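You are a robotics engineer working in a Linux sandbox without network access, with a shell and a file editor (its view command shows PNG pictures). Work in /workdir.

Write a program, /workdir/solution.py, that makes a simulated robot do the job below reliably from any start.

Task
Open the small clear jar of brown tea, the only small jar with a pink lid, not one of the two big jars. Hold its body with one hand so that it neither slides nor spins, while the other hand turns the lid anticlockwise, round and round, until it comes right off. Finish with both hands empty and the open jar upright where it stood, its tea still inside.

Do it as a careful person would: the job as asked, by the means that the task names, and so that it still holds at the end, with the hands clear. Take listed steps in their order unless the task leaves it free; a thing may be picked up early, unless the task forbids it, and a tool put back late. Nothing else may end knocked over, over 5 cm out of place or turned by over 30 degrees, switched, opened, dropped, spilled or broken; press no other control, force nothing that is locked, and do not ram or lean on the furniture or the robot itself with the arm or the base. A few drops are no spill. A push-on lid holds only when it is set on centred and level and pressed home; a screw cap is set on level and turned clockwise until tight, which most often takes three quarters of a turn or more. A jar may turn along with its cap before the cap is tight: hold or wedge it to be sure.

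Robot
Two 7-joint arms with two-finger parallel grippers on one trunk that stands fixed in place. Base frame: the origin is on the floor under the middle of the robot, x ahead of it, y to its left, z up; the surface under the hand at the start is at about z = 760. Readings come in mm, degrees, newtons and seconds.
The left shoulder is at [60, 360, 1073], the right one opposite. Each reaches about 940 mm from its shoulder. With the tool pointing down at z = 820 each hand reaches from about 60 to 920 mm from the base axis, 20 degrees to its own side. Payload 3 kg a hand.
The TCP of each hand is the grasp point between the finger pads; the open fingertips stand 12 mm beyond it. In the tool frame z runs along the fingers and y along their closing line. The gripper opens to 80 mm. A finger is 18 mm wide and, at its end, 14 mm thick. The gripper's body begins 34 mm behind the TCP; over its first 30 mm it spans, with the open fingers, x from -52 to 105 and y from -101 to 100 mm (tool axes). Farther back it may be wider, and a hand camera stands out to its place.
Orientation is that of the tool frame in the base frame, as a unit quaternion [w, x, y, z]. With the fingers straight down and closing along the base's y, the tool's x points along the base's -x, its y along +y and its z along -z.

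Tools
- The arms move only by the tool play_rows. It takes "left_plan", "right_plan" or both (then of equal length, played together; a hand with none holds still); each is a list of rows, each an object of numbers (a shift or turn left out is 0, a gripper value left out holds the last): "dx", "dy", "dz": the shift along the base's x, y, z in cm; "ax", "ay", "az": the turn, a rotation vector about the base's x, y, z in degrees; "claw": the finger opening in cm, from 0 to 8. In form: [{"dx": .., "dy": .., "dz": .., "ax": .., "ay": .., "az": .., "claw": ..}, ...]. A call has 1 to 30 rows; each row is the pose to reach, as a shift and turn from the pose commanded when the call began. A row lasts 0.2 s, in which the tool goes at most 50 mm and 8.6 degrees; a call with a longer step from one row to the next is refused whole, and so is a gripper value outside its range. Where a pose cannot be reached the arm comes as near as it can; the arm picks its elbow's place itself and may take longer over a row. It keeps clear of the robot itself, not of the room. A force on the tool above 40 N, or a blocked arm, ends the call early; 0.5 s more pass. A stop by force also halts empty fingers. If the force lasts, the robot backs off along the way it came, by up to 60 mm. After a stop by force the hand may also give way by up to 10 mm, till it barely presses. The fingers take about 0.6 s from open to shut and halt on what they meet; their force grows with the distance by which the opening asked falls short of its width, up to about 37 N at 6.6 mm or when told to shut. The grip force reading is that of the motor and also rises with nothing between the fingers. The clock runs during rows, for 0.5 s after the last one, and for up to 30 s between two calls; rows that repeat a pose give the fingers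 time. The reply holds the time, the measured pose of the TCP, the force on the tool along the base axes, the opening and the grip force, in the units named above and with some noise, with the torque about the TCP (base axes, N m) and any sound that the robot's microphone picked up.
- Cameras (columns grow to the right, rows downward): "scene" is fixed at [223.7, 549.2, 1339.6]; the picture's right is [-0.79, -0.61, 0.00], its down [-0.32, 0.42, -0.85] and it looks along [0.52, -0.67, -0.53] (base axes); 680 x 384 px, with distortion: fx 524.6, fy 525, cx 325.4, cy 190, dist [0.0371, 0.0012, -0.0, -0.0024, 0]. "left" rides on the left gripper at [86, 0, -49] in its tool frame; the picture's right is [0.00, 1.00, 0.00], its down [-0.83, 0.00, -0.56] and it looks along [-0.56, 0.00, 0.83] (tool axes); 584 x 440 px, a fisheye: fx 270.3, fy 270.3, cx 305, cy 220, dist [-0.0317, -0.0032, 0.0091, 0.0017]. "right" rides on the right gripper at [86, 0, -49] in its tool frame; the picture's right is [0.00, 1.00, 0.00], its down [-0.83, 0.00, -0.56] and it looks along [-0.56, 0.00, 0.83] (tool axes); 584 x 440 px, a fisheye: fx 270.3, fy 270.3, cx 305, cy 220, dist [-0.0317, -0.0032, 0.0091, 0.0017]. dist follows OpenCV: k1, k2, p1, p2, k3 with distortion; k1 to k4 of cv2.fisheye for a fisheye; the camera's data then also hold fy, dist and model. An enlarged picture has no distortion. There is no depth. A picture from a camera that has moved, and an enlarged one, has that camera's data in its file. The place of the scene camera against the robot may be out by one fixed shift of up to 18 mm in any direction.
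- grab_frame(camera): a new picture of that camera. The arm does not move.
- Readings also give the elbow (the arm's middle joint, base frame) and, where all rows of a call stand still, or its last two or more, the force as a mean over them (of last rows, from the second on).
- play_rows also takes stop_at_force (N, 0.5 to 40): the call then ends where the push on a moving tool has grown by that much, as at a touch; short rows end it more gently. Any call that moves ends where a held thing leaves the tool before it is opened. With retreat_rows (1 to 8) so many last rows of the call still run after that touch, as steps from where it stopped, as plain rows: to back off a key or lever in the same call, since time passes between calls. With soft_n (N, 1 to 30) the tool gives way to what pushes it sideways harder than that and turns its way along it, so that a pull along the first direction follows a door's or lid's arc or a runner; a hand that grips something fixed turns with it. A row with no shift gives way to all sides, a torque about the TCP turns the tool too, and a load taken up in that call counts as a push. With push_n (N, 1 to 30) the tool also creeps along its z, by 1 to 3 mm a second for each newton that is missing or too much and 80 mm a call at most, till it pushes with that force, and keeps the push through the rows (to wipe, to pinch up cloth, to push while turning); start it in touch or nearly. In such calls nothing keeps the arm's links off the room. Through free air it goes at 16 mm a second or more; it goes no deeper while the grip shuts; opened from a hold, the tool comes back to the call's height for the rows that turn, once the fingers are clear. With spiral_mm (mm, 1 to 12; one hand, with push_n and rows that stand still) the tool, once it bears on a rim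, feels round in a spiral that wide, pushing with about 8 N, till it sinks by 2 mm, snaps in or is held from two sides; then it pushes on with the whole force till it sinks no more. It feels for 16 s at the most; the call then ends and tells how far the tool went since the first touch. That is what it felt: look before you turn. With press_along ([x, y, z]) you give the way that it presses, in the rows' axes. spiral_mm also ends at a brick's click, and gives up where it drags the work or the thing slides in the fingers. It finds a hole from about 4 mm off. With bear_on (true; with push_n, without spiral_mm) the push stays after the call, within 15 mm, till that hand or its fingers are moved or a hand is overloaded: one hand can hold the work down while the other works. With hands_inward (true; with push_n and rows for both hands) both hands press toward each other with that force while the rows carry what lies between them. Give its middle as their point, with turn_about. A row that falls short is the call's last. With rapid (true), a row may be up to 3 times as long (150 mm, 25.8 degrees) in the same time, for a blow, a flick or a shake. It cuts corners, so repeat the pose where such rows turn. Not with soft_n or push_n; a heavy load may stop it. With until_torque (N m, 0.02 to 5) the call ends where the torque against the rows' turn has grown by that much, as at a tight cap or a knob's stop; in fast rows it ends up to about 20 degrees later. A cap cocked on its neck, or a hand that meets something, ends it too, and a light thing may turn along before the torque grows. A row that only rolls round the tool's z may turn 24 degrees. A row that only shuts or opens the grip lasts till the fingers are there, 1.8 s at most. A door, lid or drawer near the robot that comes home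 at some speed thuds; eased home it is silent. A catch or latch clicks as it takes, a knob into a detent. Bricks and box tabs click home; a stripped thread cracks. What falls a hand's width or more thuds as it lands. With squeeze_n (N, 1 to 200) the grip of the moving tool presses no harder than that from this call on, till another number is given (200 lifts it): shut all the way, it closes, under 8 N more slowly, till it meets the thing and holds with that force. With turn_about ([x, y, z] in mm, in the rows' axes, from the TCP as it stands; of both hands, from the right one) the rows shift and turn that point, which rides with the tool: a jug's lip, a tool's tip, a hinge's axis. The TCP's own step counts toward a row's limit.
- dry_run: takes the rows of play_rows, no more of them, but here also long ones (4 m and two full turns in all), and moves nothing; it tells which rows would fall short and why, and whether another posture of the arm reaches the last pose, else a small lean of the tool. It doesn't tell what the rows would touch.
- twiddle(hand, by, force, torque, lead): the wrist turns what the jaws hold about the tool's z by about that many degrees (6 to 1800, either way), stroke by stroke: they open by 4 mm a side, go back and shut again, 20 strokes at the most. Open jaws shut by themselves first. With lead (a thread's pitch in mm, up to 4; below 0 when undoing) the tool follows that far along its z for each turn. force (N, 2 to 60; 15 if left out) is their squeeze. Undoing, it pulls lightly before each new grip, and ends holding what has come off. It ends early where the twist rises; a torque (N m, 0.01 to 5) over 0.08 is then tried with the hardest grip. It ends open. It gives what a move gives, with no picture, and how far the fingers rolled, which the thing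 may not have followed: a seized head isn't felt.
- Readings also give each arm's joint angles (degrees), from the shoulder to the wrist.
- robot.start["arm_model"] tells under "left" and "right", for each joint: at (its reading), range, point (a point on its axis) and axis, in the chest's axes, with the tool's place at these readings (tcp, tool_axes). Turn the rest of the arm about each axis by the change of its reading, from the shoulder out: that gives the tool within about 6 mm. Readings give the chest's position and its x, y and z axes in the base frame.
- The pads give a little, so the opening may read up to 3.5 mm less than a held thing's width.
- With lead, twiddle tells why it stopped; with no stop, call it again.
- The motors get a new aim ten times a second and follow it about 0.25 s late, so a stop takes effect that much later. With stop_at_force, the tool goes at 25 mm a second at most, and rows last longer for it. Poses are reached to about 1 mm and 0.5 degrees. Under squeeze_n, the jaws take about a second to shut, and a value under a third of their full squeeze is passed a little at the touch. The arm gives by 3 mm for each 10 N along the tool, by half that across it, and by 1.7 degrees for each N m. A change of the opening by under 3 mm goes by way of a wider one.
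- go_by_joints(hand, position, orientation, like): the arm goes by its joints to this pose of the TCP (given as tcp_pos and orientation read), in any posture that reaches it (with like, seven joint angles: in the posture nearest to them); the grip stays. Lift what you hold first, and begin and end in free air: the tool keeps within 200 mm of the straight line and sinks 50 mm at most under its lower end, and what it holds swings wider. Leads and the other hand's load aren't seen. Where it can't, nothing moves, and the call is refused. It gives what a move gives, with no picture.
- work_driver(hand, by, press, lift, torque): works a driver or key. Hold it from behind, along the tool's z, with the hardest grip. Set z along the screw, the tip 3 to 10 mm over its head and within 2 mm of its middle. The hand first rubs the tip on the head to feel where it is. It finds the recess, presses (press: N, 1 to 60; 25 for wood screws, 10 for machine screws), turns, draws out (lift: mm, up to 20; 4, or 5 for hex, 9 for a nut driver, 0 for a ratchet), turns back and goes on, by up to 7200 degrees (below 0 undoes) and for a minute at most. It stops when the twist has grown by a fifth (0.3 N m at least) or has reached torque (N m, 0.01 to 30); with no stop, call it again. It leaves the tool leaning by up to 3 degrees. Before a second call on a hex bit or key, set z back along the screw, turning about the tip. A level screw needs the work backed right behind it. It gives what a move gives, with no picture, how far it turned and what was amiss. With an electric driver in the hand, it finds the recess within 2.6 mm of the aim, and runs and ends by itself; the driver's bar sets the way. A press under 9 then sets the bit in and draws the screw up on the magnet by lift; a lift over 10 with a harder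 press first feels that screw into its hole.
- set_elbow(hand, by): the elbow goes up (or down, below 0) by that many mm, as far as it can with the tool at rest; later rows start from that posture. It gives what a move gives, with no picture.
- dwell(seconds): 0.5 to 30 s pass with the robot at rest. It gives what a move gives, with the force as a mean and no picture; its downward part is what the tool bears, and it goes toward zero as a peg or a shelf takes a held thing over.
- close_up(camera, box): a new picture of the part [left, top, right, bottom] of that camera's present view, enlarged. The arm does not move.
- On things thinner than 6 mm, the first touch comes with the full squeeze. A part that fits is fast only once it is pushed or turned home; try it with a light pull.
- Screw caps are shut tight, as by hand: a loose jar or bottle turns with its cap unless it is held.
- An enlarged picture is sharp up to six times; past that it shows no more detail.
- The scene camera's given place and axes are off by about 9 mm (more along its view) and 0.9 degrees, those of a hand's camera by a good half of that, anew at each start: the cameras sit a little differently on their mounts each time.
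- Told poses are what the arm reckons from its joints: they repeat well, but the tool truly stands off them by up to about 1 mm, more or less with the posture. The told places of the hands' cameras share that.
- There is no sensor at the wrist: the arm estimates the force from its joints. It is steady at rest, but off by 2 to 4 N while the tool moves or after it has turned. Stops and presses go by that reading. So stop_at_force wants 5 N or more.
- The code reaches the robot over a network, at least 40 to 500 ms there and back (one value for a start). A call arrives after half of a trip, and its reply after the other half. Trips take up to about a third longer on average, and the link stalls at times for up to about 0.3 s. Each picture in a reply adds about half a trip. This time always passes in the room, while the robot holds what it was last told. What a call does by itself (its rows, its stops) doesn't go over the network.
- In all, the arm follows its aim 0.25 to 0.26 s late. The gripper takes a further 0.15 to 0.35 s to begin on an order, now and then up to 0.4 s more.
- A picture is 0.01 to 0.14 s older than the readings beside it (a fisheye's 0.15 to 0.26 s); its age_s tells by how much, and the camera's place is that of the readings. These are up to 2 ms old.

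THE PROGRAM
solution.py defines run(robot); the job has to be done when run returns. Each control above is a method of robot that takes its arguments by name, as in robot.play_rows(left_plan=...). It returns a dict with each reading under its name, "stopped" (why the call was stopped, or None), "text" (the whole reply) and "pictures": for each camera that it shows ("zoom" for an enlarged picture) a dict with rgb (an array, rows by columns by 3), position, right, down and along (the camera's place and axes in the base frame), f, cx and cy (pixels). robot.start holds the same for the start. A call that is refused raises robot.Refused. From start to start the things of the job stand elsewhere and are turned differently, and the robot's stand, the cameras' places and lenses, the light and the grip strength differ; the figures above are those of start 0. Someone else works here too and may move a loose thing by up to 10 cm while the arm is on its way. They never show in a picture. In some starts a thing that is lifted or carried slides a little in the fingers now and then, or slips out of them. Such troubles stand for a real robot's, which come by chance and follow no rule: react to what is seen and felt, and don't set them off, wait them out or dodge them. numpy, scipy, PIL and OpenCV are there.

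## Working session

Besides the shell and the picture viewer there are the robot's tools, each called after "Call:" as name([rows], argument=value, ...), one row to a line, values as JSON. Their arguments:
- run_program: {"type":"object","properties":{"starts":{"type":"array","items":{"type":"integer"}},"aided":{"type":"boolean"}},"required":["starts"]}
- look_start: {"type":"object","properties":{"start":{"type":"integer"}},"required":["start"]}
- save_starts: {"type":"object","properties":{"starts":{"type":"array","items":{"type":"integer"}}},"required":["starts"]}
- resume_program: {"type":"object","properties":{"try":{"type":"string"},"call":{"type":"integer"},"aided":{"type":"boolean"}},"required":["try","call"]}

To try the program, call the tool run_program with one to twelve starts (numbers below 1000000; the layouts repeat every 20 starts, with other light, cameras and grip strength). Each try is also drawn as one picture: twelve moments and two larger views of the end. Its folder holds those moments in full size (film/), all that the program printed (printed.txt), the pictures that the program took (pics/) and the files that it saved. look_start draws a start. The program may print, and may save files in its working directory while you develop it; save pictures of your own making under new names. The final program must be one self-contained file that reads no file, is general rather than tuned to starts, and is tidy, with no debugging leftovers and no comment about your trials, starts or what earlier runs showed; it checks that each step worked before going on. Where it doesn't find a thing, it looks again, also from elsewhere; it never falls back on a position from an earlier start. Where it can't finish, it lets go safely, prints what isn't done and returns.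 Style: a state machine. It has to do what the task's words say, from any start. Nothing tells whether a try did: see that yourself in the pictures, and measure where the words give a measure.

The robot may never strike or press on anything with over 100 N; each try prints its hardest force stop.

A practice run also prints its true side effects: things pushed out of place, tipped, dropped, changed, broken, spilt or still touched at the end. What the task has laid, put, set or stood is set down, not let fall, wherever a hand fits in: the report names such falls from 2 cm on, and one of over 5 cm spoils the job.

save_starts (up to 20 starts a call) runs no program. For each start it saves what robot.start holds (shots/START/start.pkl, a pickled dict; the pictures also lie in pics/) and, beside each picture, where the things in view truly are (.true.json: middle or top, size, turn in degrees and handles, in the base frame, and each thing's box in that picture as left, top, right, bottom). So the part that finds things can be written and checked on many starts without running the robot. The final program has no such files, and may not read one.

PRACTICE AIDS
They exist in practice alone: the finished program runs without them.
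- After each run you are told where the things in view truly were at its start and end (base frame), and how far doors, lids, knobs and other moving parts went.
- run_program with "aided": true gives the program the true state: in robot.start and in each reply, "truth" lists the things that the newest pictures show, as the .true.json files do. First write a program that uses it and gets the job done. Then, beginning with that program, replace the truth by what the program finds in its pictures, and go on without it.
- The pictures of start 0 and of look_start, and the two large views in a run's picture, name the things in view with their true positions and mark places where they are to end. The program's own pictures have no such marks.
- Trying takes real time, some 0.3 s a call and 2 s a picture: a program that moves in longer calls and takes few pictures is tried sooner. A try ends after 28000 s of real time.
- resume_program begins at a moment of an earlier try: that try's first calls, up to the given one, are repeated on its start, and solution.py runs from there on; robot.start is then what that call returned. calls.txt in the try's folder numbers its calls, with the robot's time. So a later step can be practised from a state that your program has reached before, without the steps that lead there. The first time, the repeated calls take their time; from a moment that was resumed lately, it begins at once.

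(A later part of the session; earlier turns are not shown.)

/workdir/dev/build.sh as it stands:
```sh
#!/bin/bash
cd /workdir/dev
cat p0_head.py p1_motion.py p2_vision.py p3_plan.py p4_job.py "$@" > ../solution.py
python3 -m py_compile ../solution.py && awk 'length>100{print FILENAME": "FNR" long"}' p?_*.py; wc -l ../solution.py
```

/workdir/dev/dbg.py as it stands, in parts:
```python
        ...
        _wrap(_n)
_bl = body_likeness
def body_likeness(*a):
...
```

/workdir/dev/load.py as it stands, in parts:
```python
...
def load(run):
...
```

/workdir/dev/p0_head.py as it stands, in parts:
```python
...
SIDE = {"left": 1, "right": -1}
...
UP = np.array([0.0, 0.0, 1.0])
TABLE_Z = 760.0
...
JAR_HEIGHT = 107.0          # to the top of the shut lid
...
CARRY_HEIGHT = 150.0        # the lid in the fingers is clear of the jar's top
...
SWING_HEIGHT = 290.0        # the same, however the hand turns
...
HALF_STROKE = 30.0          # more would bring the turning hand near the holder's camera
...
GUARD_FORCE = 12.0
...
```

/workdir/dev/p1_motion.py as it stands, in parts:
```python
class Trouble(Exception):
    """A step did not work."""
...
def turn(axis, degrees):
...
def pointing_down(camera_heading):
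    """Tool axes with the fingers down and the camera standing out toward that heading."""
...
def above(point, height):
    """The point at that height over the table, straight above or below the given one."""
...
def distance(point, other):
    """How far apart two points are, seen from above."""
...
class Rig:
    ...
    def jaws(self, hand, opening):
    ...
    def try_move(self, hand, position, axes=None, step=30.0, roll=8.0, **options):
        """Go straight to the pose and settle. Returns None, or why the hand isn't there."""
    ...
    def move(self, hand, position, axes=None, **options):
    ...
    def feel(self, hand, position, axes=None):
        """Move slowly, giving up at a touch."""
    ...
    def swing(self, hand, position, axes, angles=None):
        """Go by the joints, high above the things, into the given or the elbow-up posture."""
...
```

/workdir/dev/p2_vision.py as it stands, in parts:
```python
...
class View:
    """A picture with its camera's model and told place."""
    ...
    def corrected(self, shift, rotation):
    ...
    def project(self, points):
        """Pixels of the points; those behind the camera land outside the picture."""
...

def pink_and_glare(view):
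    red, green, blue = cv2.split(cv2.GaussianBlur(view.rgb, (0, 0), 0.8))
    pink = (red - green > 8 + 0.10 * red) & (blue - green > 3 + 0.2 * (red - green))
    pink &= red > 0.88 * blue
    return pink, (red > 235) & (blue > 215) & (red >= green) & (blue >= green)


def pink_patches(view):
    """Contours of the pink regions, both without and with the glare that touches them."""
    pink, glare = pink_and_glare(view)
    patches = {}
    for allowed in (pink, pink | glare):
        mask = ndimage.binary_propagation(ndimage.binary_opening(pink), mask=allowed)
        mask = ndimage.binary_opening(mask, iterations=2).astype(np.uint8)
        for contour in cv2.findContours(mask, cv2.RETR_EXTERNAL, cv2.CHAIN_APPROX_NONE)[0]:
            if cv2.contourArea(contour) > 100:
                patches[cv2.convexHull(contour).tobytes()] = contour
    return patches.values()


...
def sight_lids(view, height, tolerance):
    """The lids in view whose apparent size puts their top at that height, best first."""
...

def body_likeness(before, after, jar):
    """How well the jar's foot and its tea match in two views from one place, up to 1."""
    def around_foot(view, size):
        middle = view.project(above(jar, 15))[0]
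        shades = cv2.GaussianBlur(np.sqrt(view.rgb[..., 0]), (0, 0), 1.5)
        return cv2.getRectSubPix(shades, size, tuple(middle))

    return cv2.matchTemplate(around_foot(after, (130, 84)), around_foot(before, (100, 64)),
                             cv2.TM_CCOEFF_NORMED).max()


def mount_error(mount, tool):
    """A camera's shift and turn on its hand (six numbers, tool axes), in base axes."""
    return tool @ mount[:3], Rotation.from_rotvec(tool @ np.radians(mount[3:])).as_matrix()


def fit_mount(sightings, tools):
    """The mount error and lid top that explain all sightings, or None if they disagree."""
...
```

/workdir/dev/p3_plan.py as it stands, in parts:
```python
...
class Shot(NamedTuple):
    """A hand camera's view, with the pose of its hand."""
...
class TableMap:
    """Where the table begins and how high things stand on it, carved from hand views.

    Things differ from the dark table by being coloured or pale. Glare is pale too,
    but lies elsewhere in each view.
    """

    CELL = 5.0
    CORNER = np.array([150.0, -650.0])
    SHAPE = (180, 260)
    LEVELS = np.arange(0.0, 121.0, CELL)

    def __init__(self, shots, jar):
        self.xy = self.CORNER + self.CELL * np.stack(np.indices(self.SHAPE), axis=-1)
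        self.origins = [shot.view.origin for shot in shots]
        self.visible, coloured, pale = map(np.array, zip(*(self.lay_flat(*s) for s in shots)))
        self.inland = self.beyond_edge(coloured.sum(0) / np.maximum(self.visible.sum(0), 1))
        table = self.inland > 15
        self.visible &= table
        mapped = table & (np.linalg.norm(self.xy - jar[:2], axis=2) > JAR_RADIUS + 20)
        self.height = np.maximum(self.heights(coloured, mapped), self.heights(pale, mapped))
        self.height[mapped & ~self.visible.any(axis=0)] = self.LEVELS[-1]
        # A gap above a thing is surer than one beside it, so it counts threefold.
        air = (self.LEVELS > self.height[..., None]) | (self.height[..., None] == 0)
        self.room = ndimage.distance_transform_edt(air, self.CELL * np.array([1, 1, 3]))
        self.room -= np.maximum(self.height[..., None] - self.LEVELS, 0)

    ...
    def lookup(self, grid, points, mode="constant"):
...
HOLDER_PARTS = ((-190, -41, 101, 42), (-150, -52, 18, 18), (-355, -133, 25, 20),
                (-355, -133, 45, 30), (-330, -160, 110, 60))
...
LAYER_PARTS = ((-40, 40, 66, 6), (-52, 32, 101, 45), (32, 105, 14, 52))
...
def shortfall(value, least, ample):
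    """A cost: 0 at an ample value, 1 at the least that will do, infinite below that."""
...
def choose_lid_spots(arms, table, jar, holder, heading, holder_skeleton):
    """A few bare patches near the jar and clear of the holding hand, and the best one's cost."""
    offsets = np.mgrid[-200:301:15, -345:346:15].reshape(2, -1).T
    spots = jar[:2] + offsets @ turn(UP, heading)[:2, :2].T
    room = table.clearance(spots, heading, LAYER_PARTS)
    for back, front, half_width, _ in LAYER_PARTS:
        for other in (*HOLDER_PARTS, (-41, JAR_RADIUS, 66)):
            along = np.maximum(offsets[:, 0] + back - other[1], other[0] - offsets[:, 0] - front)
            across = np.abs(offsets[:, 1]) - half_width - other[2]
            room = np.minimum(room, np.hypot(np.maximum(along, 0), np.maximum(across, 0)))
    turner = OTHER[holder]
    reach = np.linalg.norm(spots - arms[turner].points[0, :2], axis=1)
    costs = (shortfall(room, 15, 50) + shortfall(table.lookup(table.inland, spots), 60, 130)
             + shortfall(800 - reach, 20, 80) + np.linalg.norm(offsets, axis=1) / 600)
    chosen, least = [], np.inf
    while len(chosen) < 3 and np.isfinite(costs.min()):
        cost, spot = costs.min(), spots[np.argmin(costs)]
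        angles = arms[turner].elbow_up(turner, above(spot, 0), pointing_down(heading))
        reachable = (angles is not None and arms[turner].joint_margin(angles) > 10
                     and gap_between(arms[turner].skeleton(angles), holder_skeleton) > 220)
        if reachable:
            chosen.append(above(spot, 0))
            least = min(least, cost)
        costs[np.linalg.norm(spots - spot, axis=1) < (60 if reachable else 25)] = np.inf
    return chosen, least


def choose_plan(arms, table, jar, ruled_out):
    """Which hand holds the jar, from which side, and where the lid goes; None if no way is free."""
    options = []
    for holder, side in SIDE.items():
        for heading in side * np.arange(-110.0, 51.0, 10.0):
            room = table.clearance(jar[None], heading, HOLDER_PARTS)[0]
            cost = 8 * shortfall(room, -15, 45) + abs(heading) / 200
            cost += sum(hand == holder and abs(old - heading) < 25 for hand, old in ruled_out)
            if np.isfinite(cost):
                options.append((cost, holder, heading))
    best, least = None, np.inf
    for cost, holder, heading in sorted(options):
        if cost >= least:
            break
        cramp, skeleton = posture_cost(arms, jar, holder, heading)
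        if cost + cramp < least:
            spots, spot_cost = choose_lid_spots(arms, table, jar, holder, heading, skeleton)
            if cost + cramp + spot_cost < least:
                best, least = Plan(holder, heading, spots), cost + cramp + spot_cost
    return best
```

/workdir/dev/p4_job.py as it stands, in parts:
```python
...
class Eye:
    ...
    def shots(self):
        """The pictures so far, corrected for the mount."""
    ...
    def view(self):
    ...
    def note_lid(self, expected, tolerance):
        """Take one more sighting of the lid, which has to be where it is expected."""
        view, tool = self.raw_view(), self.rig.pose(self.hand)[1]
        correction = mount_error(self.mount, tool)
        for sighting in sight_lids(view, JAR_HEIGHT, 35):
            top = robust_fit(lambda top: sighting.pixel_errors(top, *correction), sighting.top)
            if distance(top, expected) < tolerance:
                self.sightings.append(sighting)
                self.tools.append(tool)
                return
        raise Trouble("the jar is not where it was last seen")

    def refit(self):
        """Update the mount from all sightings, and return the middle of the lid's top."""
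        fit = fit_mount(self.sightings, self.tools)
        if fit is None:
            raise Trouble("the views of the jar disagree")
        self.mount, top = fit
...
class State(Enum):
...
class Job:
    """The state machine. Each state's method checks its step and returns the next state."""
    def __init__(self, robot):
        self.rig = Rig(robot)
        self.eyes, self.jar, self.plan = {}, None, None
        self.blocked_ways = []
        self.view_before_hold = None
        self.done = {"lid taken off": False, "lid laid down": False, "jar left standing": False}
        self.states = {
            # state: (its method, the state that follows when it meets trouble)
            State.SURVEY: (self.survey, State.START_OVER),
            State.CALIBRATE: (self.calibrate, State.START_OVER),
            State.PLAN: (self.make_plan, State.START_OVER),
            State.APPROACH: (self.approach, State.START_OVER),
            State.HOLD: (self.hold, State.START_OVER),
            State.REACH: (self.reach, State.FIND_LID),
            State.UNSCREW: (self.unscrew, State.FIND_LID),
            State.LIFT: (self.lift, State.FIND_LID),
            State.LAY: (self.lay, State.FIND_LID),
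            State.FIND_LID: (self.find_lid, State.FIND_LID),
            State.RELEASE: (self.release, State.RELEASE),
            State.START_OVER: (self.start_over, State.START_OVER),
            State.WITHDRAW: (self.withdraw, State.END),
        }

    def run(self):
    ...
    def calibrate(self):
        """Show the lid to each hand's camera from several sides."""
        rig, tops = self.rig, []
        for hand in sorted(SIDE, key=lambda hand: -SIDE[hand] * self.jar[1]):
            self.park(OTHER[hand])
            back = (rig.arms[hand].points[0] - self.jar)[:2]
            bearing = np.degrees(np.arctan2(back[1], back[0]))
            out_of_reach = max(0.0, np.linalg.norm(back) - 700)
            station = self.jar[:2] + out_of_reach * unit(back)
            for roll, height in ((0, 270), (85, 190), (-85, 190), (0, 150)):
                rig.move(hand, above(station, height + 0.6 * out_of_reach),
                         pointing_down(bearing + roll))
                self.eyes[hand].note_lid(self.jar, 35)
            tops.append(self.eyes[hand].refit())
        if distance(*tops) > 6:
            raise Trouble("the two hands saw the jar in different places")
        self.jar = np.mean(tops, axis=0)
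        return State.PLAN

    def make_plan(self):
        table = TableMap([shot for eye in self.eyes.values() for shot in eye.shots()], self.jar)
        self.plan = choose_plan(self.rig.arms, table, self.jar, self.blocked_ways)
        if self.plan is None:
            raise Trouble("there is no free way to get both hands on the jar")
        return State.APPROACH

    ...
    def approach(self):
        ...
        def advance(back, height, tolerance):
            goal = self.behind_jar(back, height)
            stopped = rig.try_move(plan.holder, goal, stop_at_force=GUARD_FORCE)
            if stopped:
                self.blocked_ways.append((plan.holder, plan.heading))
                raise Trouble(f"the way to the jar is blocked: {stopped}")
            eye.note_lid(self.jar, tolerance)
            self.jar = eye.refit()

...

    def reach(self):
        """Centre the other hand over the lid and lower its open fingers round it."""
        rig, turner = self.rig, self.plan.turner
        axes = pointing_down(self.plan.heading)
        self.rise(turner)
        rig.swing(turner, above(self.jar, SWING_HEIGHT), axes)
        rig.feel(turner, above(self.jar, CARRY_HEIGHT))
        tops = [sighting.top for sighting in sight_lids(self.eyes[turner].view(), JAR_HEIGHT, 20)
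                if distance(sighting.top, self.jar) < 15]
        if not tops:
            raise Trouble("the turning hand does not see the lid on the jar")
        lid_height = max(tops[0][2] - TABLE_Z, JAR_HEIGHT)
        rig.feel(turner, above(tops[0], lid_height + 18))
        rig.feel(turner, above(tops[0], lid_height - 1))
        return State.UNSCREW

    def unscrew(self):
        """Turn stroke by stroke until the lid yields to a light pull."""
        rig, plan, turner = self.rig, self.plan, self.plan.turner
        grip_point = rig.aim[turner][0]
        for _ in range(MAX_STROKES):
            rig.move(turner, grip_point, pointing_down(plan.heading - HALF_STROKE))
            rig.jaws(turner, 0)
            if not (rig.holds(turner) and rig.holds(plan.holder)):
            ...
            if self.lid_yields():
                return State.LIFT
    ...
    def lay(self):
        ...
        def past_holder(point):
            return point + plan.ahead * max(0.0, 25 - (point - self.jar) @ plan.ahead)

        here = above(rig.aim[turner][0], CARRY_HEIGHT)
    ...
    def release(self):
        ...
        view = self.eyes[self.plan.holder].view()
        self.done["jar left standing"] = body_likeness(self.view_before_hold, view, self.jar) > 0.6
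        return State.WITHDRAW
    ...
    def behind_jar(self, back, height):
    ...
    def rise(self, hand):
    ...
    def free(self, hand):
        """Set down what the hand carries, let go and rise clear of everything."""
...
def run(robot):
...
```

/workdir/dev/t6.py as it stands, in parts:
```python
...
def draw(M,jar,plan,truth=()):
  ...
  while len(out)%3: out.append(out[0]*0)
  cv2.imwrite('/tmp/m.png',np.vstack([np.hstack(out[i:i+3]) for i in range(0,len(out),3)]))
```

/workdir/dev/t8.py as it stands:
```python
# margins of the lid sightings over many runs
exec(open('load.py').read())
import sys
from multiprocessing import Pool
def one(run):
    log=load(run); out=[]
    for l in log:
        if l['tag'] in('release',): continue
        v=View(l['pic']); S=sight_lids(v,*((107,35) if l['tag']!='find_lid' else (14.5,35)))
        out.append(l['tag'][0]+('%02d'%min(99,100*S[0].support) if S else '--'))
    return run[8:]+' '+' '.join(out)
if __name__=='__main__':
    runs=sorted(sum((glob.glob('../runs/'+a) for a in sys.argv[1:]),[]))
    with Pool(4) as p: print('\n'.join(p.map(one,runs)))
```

View /tmp/a.png

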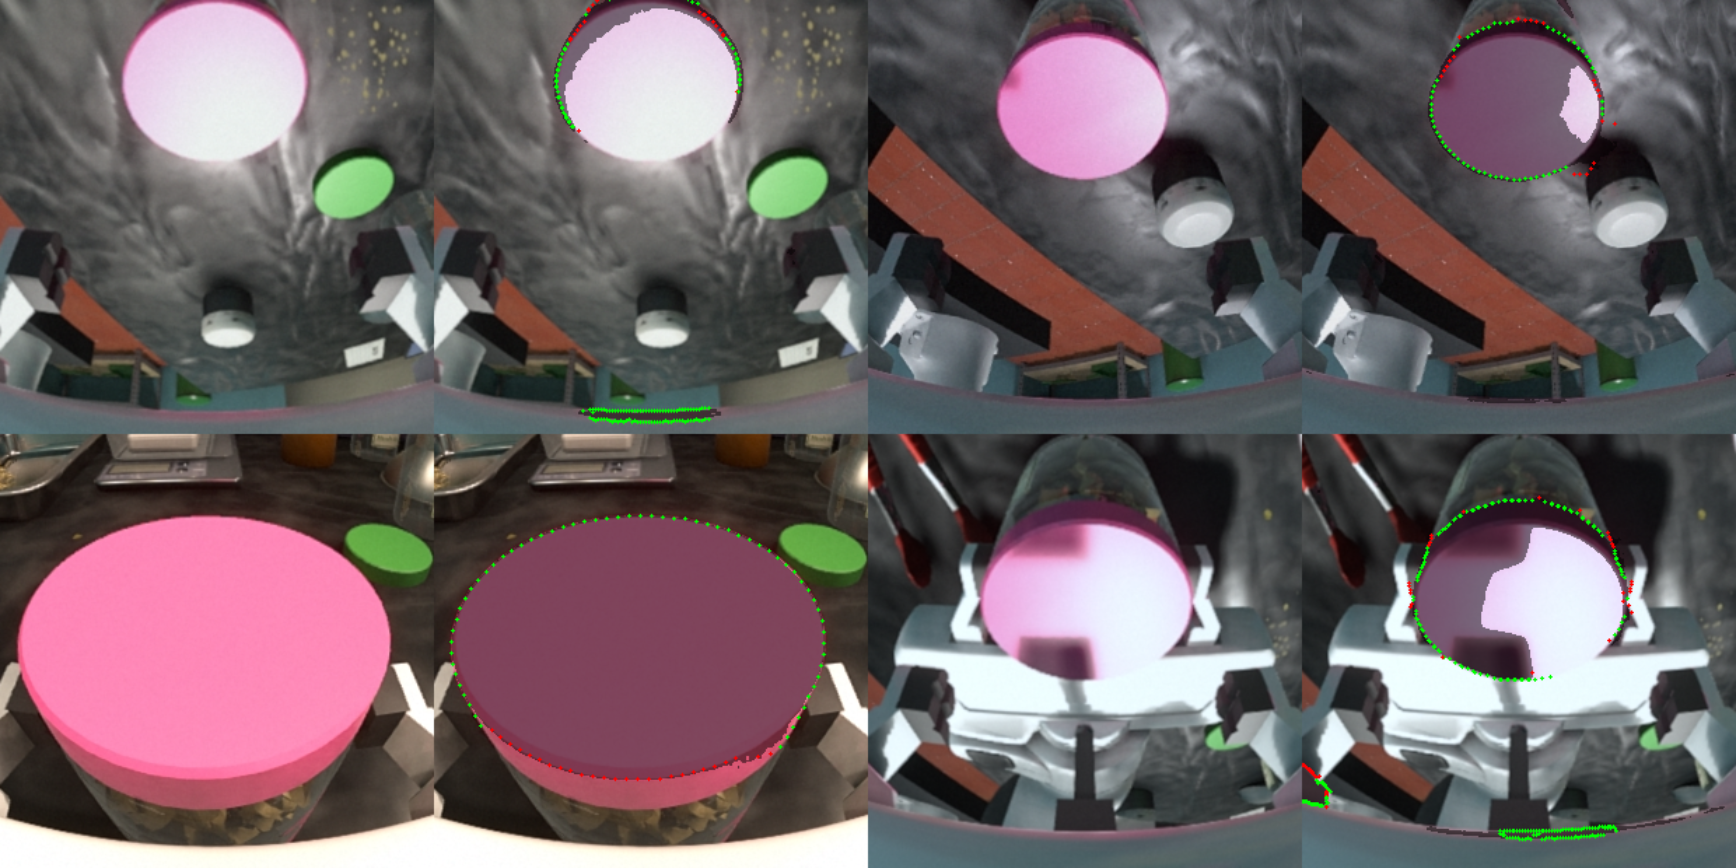

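```bash
cd /workdir/dev; python3 - <<'EOF'
s=open('p2_vision.py').read()
old=s[s.index("def pink_and_glare(view):"):s.index("def pink_patches(")]
new='''def pink_and_glare(view):
    """The pink pixels, judged with the greys made neutral, and the bleached ones."""
    rgb = cv2.GaussianBlur(view.rgb, (0, 0), 0.8)
    bright, dim = rgb.max(axis=2), rgb.min(axis=2)
    greys = np.vstack([rgb[(dim > 0.6 * bright) & (dim > 20) & (bright < 230)], np.ones(3)])
    red, green, blue = cv2.split(rgb / np.median(greys / greys[:, 1:2], axis=0))
    pink = (red - green > 8 + 0.10 * red) & (blue - green > 3 + 0.2 * (red - green))
    return pink & (red > 0.8 * blue), (rgb[..., 0] > 225) & (rgb[..., 2] > 205)


'''
s=s.replace(old,new)
old=s[s.index("def body_likeness("):s.index("def mount_error(")]
new='''def stands_as_before(before, after, jar):
    """Whether two views from one place show the brown of the jar's tea at the same spot."""
    def brownness(view, size):
        red, _, blue = cv2.split(cv2.GaussianBlur(view.rgb, (0, 0), 3))
        foot = view.project(above(jar, 15))[0]
        return cv2.getRectSubPix((red - blue) / (red + blue + 20), size, tuple(foot))

    return cv2.matchTemplate(brownness(after, (140, 84)), brownness(before, (116, 64)),
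                             cv2.TM_CCOEFF_NORMED).max() > 0.8


'''
s=s.replace(old,new)
open('p2_vision.py','w').write(s)
s=open('p4_job.py').read()
s=s.replace("body_likeness(self.view_before_hold, view, self.jar) > 0.6","stands_as_before(self.view_before_hold, view, self.jar)")
open('p4_job.py','w').write(s)
s=open('dbg.py').read(); s=s[:s.index("_bl = body_likeness")]; open('dbg.py','w').write(s)
EOF
OMP_NUM_THREADS=1 python3 t8.py '007*' '008*' '014*' | cut -c1-82
cat > t9.py <<'EOF'
# true clearances of the plans
exec(open('t6.py').read().split("if __name__")[0])
import sys,re
from multiprocessing import Pool
BASE={'timer':((550,-250),32,62),'green':((710,-90),38,14),'glass':((775,-165),38,105),'funnel':((890,-235),68,76),
      'tongs':((561,305),(19,103),30),'scoop':((795,-350),(88,40),35),'tray':((916,314),(160,114),45),'tray2':((891,544),(160,114),45),'scale':((959,100),(118,83),22),'tub':((983,112),(90,70),62)}
def shift(n):
    for f in glob.glob('../shots/%d/pics/*.true.json'%(n%20)):
        d=json.load(open(f)); L=d if isinstance(d,list) else d.get('things',d)
        for t in L:
            if t['name']=='kitchen timer': return np.array(t['centre'][:2])-(550,-250)
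def true_clear(sh,c,heading,parts):
    best=(999,'')
    for b,f,w,u in parts:
        P=c[:2]+np.mgrid[b:f:25j,-w:w:25j].reshape(2,-1).T@turn(UP,heading)[:2,:2].T
        for n,(m,r,h) in BASE.items():
            q=P-sh-m
            d=(np.linalg.norm(q,axis=1)-r).min() if np.isscalar(r) else np.linalg.norm(np.maximum(np.abs(q)-r,0),axis=1).min()
            best=min(best,(int(np.hypot(max(d,0),3*max(u-h,0))),n))
    return best
def shots_of(run):
    cache=run+'/shots.pkl'; log=load(run)[:10]
    if not os.path.exists(cache):
        fits={}
        for h in SIDE:
            L=[l for l in log if l['hand']==h and l['tag'][:3]=='cal']
            fits[h]=fit_mount([sight_lids(View(l['pic']),107,35)[0] for l in L],[l['R'] for l in L])
        pickle.dump(fits,open(cache,'wb'))
    fits=pickle.load(open(cache,'rb'))
    return [Shot(View(l['pic']).corrected(*mount_error(fits[l['hand']][0],l['R'])),l['tcp'],l['R']) for l in log],fits['left'][1]
def one(run):
    n=int(run.split('start')[1]); sh=shift(n); shots,top=shots_of(run)
    M=TableMap(shots,top); t0=time.time(); p=choose_plan(arms,M,top,[]); dt=time.time()-t0
    T=[dict(centre=np.array(m)+sh,size=2*np.ones(2)*r) for m,r,h in BASE.values()]
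    im=draw(M,top,p,T); cv2.putText(im,str(n),(5,20),0,.7,(255,255,255),2)
    if not p: return '%d NO PLAN'%n,im
    return '%d %s %d lane %s spots %s %.1fs'%(n,p.holder,p.heading,true_clear(sh,top,p.heading,HOLDER_PARTS),[(int(distance(s,top)),int(s[0]-380-sh[0]))+true_clear(sh,s,p.heading,LAYER_PARTS) for s in p.lid_spots],dt),im
if __name__=='__main__':
    runs=sorted(sum((glob.glob('../runs/'+a) for a in sys.argv[1:]),[]),key=lambda r:int(r.split('start')[1])%20)
    with Pool(4) as p: R=p.map(one,runs)
    print('\n'.join(r[0].replace("'","") for r in R)); out=[cv2.resize(r[1],None,fx=.62,fy=.62,interpolation=cv2.INTER_AREA) for r in R]
    while len(out)%5: out.append(out[0]*0)
    cv2.imwrite('/tmp/m.png',np.vstack([np.hstack(out[i:i+5]) for i in range(0,len(out),5)]))
EOF
OMP_NUM_THREADS=1 python3 t9.py '007*' '008*' '014*'
```

```text
007_start0 s92 s95 c75 c99 c88 c94 c93 c99 c96 c97 a94 a97 a98 a97 r85 f-- f99
008_start1 s88 s88 c87 c96 c65 c98 c83 c96 c91 c93 a96 a99 a95 a98 r86 f97 f99
008_start10 s67 s78 c73 c92 c80 c91 c92 c98 c96 c96 a96 a98 a99 a99 r87 f-- f99
008_start2 s76 s96 c76 c95 c81 c97 c92 c99 c96 c95 a96 a99 a99 a99 r80 f57 f99
008_start3 s90 s97 c91 c95 c81 c96 c82 c95 c74 c97 a94 a97 a98 a99 r81 f-- f99
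008_start4 s91 s97 c85 c94 c83 c95 c85 c95 c71 c96 a97 a99 a99 a98 r81 f88 f99
008_start5 s86 s91 c82 c93 c92 c97 c97 c92 c88 c98 a97 a99 a97 a99 r84 f97 f99
008_start6 s84 s76 c90 c95 c94 c97 c83 c91 c83 c94 a91 a97 a97 a98 r82 f98 f99
008_start7 s88 s99 c81 c98 c80 c97 c90 c93 c87 c97 a97 a98 a97 a97 r85 f84 f99
008_start8 s81 s96 c76 c98 c88 c97 c88 c94 c94 c97 a95 a99 a99 a98 r90 f-- f99
008_start9 s74 s97 c74 c99 c66 c91 c94 c99 c96 c97 a85 a99 a96 a97 r72 f96 f99
014_start11 s88 s96 c77 c99 c81 c93 c93 c99 c93 c96 a95 a97 a98 a98 r84 f-- f99
014_start12 s91 s94 c75 c99 c61 c95 c93 c96 c94 c88 a91 a99 a98 a97 r83 f99 f99
014_start13 s81 s87 c73 c95 c84 c97 c86 c95 c93 c95 a97 a98 a98 a99 r88 f86 f99
014_start14 s86 s95 c72 c95 c65 c96 c90 c93 c92 c97 a93 a98 a97 a97 r63 f87 f97
014_start15 s92 s97 c73 c99 c86 c96 c88 c97 c87 c97 a93 a99 a99 a96 r85 f-- f99
014_start16 s85 s92 c82 c95 c92 c97 c86 c91 c93 c98 a97 a97 a99 a98 r80 f93 f99
014_start17 s90 s92 c81 c96 c78 c96 c73 c95 c67 c97 a97 a98 a93 a98 r85 f95 f99
014_start18 s86 s85 c85 c96 c94 c98 c90 c93 c92 c96 a96 a96 a99 a99 r84 f68 f99
014_start19 s80 s98 c76 c95 c88 c97 c86 c97 c97 c96 a94 a97 a95 a97 r84 f-- r83 f-
0 right 10 lane (36, tongs) spots [(391, 71, 39, tongs), (336, 69, 41, tongs)] 1.4s
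1 left 0 lane (93, timer) spots [(208, 240, 51, green), (263, 300, 50, green), (330, 120, 49, timer)] 2.0s
2 left 0 lane (69, tongs) spots [(287, 273, 13, scoop), (346, 273, 13, scoop)] 1.8s
3 left -10 lane (55, timer) spots [(347, 151, 55, timer), (363, 225, 51, scoop), (345, 92, 56, timer)] 1.8s
4 right 0 lane (102, tongs) spots [(143, 294, 55, tray), (166, 279, 39, tongs), (329, 69, 52, tongs)] 2.1s
5 left 0 lane (158, timer) spots [(151, 203, 55, green), (145, 203, 48, green), (179, 203, 54, tongs)] 2.4s
6 left -20 lane (130, timer) spots [(240, 236, 56, green), (286, 114, 53, timer), (318, 170, 55, timer)] 2.3s
7 right 10 lane (142, tongs) spots [(188, 231, 49, tongs), (254, 296, 53, green), (363, 121, 55, tongs)] 2.6s
8 left 0 lane (51, tongs) spots [(315, 283, 3, scoop)] 2.0s
9 right 70 lane (36, tongs) spots [(312, 198, 46, tray2), (347, 141, 74, tongs), (410, 95, 114, tongs)] 0.7s
10 right 0 lane (36, tongs) spots [(292, 252, 12, tongs)] 1.4s
11 right 0 lane (37, tongs) spots [(384, 84, 37, tongs), (315, 69, 52, tongs)] 1.4s
12 right 20 lane (36, tongs) spots [(231, 268, 8, tongs), (349, 227, 4, tongs), (366, 58, 43, tongs)] 1.6s
13 right 10 lane (165, tongs) spots [(170, 208, 49, tongs), (218, 265, 40, tongs), (198, 204, 52, green)] 2.5s
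14 right 10 lane (82, timer) spots [(143, 308, 41, green), (166, 283, 46, tongs), (195, 370, 30, green)] 2.4s
15 left 0 lane (68, tongs) spots [(270, 275, 12, glass), (331, 260, 6, timer)] 1.7s
16 left 10 lane (83, timer) spots [(196, 280, 60, green), (354, 104, 38, timer), (300, 79, 34, timer)] 1.2s
17 right 0 lane (82, tongs) spots [(137, 278, 52, tongs), (115, 263, 26, green), (155, 263, 23, tongs)] 1.4s
18 left -10 lane (71, timer) spots [(275, 130, 54, timer), (293, 189, 54, timer), (337, 134, 114, timer)] 0.9s
19 right 0 lane (113, tongs) spots [(137, 280, 38, green), (176, 280, 41, tongs), (195, 340, 38, green)] 1.4s
```

```bash
cd /workdir/dev; python3 - <<'EOF'
s=open('p3_plan.py').read()
s=s.replace("np.mgrid[-200:301:15, -345:346:15]","np.mgrid[-315:301:15, -480:481:15]")
s=s.replace('''    costs = (shortfall(room, 15, 50) + shortfall(table.lookup(table.inland, spots), 60, 130)
             + shortfall(800 - reach, 20, 80) + np.linalg.norm(offsets, axis=1) / 600)''','''    costs = (3 * shortfall(room, 15, 60) + shortfall(table.lookup(table.inland, spots), 55, 110)
             + shortfall(800 - reach, 20, 80) + np.linalg.norm(offsets, axis=1) / 600)''')
s=s.replace("self.height[mapped & ~self.visible.any(axis=0)] = self.LEVELS[-1]","self.height[mapped & (self.visible.sum(axis=0) < 2)] = self.LEVELS[-1]")
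open('p3_plan.py','w').write(s)
EOF
OMP_NUM_THREADS=1 python3 t9.py '007*' '008*' '014*'
```

```text
0 right 0 lane (27, tongs) spots [(455, 178, 70, tray2), (469, 103, 66, tongs), (523, 103, 113, tongs)] 1.6s
1 left 0 lane (93, timer) spots [(222, 245, 57, tongs), (360, 200, 62, timer), (267, 305, 50, green)] 3.0s
2 right 0 lane (69, tongs) spots [(530, 83, 60, tongs), (483, 68, 53, tongs), (393, 53, 66, tongs)] 2.2s
3 left -10 lane (55, timer) spots [(360, 109, 70, timer), (420, 98, 130, timer), (356, 200, 55, timer)] 1.5s
4 right 0 lane (102, tongs) spots [(142, 299, 44, green), (465, 284, 21, tray2), (432, 59, 62, tongs)] 3.4s
5 left 0 lane (158, timer) spots [(167, 208, 65, green), (234, 268, 56, tongs), (134, 193, 58, green)] 2.5s
6 left -10 lane (116, timer) spots [(333, 224, 51, scoop), (228, 231, 45, green), (396, 211, 80, scoop)] 3.5s
7 right 10 lane (142, tongs) spots [(204, 251, 49, tongs), (457, 236, 22, tray2), (270, 315, 53, green)] 3.0s
8 left 20 lane (69, tongs) spots [(558, 185, 83, scoop), (504, 264, 35, scoop), (431, 286, 0, scoop)] 2.8s
9 right 70 lane (36, tongs) spots [(324, 70, 45, tongs), (387, 43, 78, tongs), (289, 44, 45, tongs)] 0.8s
10 right 0 lane (36, tongs) spots [(484, 182, 66, tray2), (504, 122, 68, tongs), (483, 77, 60, tongs)] 1.6s
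11 right 0 lane (37, tongs) spots [(415, 74, 47, tongs), (362, 74, 47, tongs), (321, 59, 62, tongs)] 2.6s
12 right 20 lane (36, tongs) spots [(480, 101, 78, tongs), (458, 55, 65, tongs), (408, 47, 54, tongs)] 1.9s
13 right 0 lane (156, tongs) spots [(167, 200, 55, tongs), (218, 260, 48, tongs), (190, 185, 71, green)] 2.2s
14 left 0 lane (91, timer) spots [(444, 101, 85, timer), (450, 161, 94, timer), (480, 221, 81, scoop)] 3.0s
15 right 0 lane (68, tongs) spots [(523, 85, 60, tongs), (463, 70, 51, tongs), (396, 55, 66, tongs)] 1.1s
16 left 0 lane (99, timer) spots [(192, 273, 56, green), (234, 333, 40, green), (384, 258, 28, scoop)] 2.4s
17 right 0 lane (82, tongs) spots [(138, 283, 58, tongs), (483, 88, 64, tongs), (298, 58, 63, tongs)] 1.6s
18 left -20 lane (84, timer) spots [(280, 285, 51, green), (275, 239, 27, scoop), (221, 270, 8, scoop)] 2.3s
19 right 10 lane (124, timer) spots [(152, 293, 52, green), (162, 268, 30, tongs), (391, 53, 57, tongs)] 1.5s
```

View /tmp/m.png

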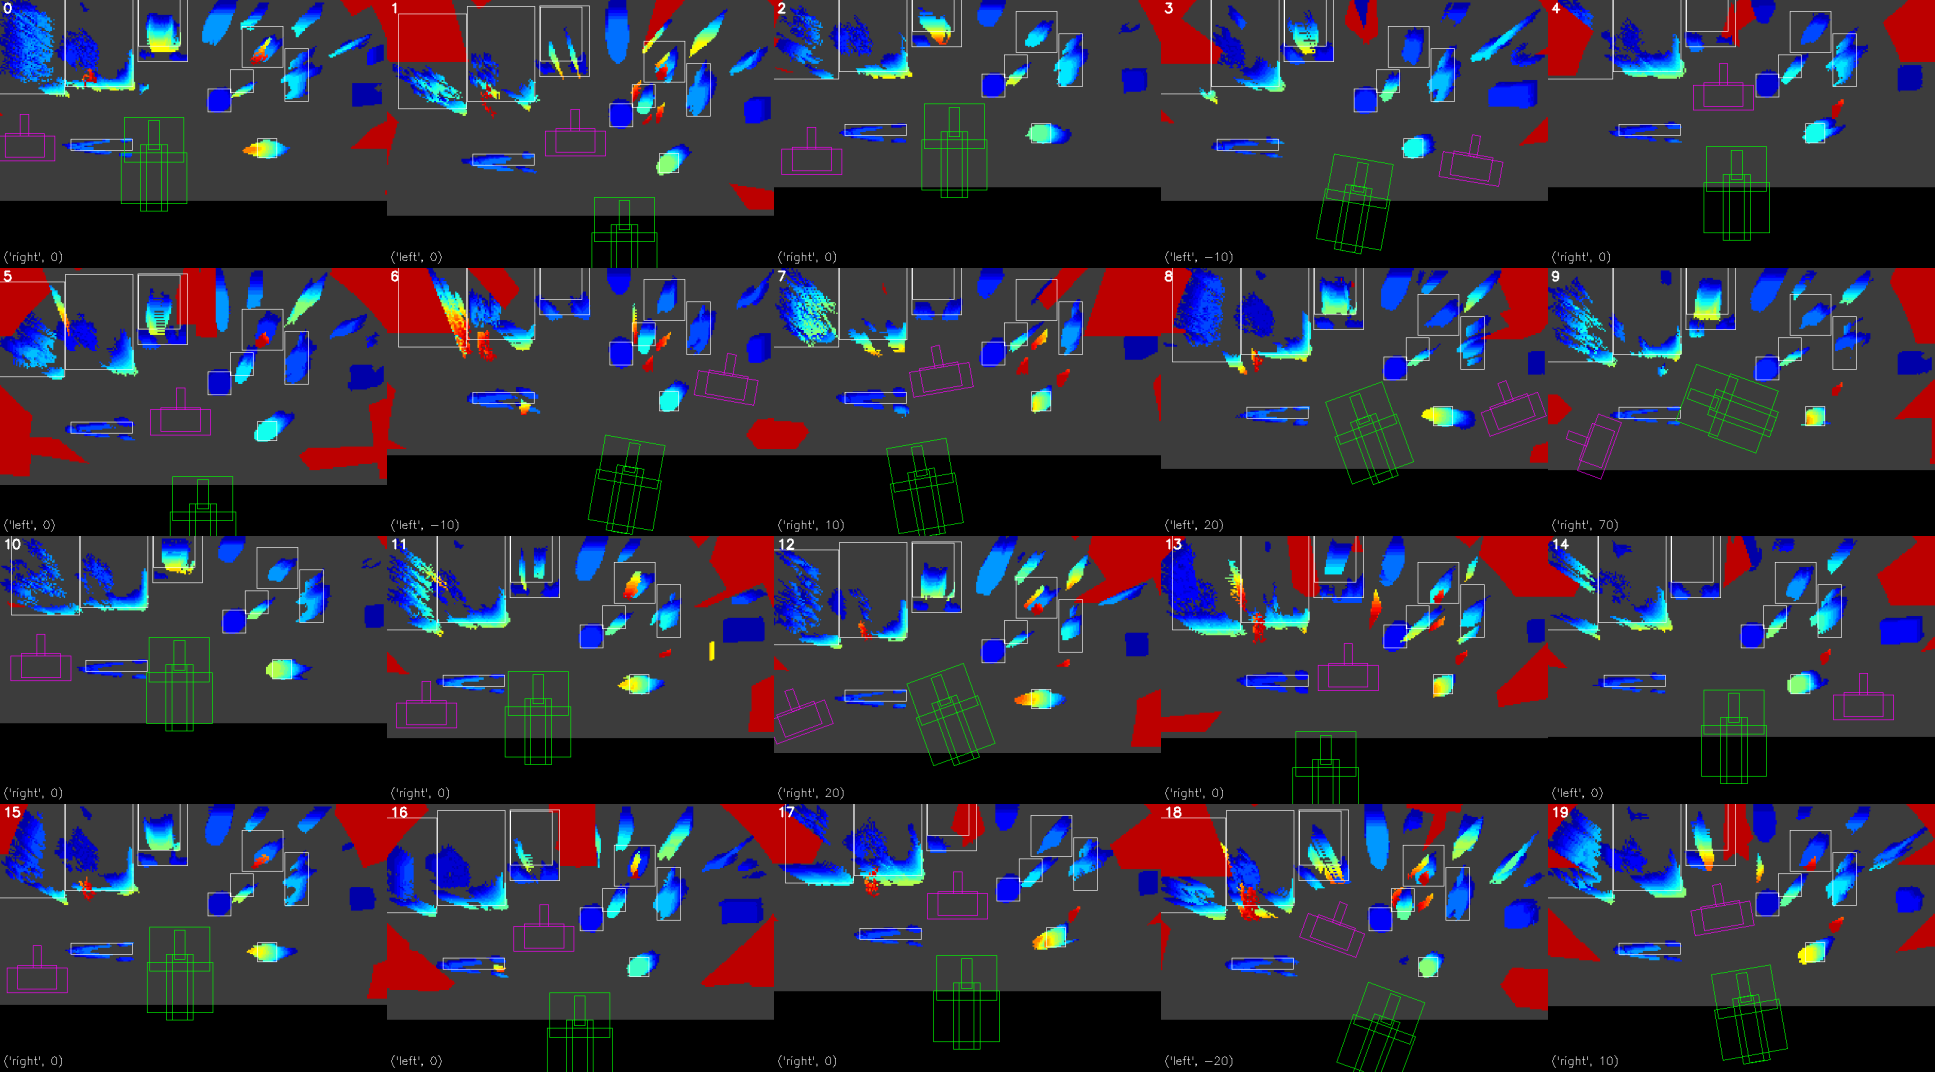

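```bash
cd /workdir/dev; python3 - <<'EOF'
s=open('p3_plan.py').read()
s=s.replace("CORNER = np.array([150.0, -650.0])","CORNER = np.array([150.0, -720.0])").replace("SHAPE = (180, 260)","SHAPE = (180, 289)")
s=s.replace('''def choose_plan(arms, table, jar, ruled_out):
    """Which hand holds the jar, from which side, and where the lid goes; None if no way is free."""''','''def choose_plan(arms, table, jar, tried):
    """Which hand holds the jar, from which side, and where the lid goes; None if no way is free.

    Ways like those already tried, given as (hand, heading), are less welcome.
    """''').replace("for hand, old in ruled_out)","for hand, old in tried)")
open('p3_plan.py','w').write(s)

s=open('p4_job.py').read()
s=s.replace('''        """Take one more sighting of the lid, which has to be where it is expected."""''','''        """Take one more sighting of the lid. Returns whether it is where it is expected."""''')
s=s.replace('''                self.tools.append(tool)
                return
        raise Trouble("the jar is not where it was last seen")
''','''                self.tools.append(tool)
                return True
        return False

    def lid_near(self, expected, tolerance):
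        """The middle of the lid's top if it is seen near that point, else None."""
        sightings = sight_lids(self.view(), expected[2] - TABLE_Z, 20)
        return next((s.top for s in sightings if distance(s.top, expected) < tolerance), None)
''')
s=s.replace('''                rig.move(hand, above(station, height + 0.6 * out_of_reach),
                         pointing_down(bearing + roll))
                self.eyes[hand].note_lid(self.jar, 35)
''','''                for nudge in (0, 25):
                    rig.move(hand, above(station, height + nudge + 0.6 * out_of_reach),
                             pointing_down(bearing + roll - np.copysign(nudge, roll)))
                    if self.eyes[hand].note_lid(self.jar, 35):
                        break
                else:
                    raise Trouble("the jar is not where it was last seen")
''')
s=s.replace("        self.blocked_ways = []\n","        self.earlier_plans = []\n")
s=s.replace('''        self.plan = choose_plan(self.rig.arms, table, self.jar, self.blocked_ways)
        if self.plan is None:
            raise Trouble("there is no free way to get both hands on the jar")
''','''        tried = [(plan.holder, plan.heading) for plan, jar in self.earlier_plans
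                 if distance(jar, self.jar) < 15]
        self.plan = choose_plan(self.rig.arms, table, self.jar, tried)
        if self.plan is None:
            raise Trouble("there is no free way to get both hands on the jar")
        self.earlier_plans.append((self.plan, self.jar))
''')
s=s.replace('''            goal = self.behind_jar(back, height)
            stopped = rig.try_move(plan.holder, goal, stop_at_force=GUARD_FORCE)
            if stopped:
                self.blocked_ways.append((plan.holder, plan.heading))
                raise Trouble(f"the way to the jar is blocked: {stopped}")
            eye.note_lid(self.jar, tolerance)
''','''            rig.feel(plan.holder, self.behind_jar(back, height))
            if not eye.note_lid(self.jar, tolerance):
                raise Trouble("the jar is not where it was last seen")
''')
old=s[s.index("    def reach(self):"):s.index("    def unscrew(self):")]
new='''    def reach(self):
        """Centre the other hand over the lid and lower its open fingers round it."""
        rig, plan, turner = self.rig, self.plan, self.plan.turner
        self.rise(turner)
        rig.swing(turner, above(self.jar, SWING_HEIGHT), pointing_down(plan.heading))
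        for hand, roll in ((turner, 0), (turner, HALF_STROKE), (turner, -HALF_STROKE),
                           (plan.holder, 0)):
            rig.feel(turner, above(self.jar, CARRY_HEIGHT), pointing_down(plan.heading + roll))
            top = self.eyes[hand].lid_near(self.jar, 15)
            if top is not None:
                lid_height = max(top[2] - TABLE_Z, JAR_HEIGHT)
                rig.feel(turner, above(top, lid_height + 18), pointing_down(plan.heading))
                rig.feel(turner, above(top, lid_height - 1))
                return State.UNSCREW
        raise Trouble("no level lid is to be seen on the jar")

'''
s=s.replace(old,new)
s=s.replace('''            return point + plan.ahead * max(0.0, 25 - (point - self.jar) @ plan.ahead)
''','''            frame = turn(UP, plan.heading)
            along, across, _ = (point - self.jar) @ frame
            corner = self.jar + frame @ [25, np.clip(across, -250, 250), 0]
            return point if along > 25 else above(corner, CARRY_HEIGHT)
''')
open('p4_job.py','w').write(s)
EOF
cat > f1.py <<'EOF'

# ---- fault injection: lose the lid on the way
_lay = Job.lay
_once = []
def _faulty_lay(self):
    if not _once:
        _once.append(1)
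        rig, plan, h = self.rig, self.plan, self.plan.turner
        x = int(self.jar[0])
        ahead = 110 if 590 < x < 600 else 20 if 545 < x < 560 else 0 if 495 < x < 502 else 8
        print('DROP at', ahead)
        rig.move(h, rig.aim[h][0] + ahead * plan.ahead, pointing_down(plan.heading))
        rig.jaws(h, 80); rig.jaws(h, 0)
        raise Trouble('injected drop')
    return _lay(self)
Job.lay = _faulty_lay
EOF
./build.sh dbg.py f1.py
```

```text
1077 ../solution.py
```

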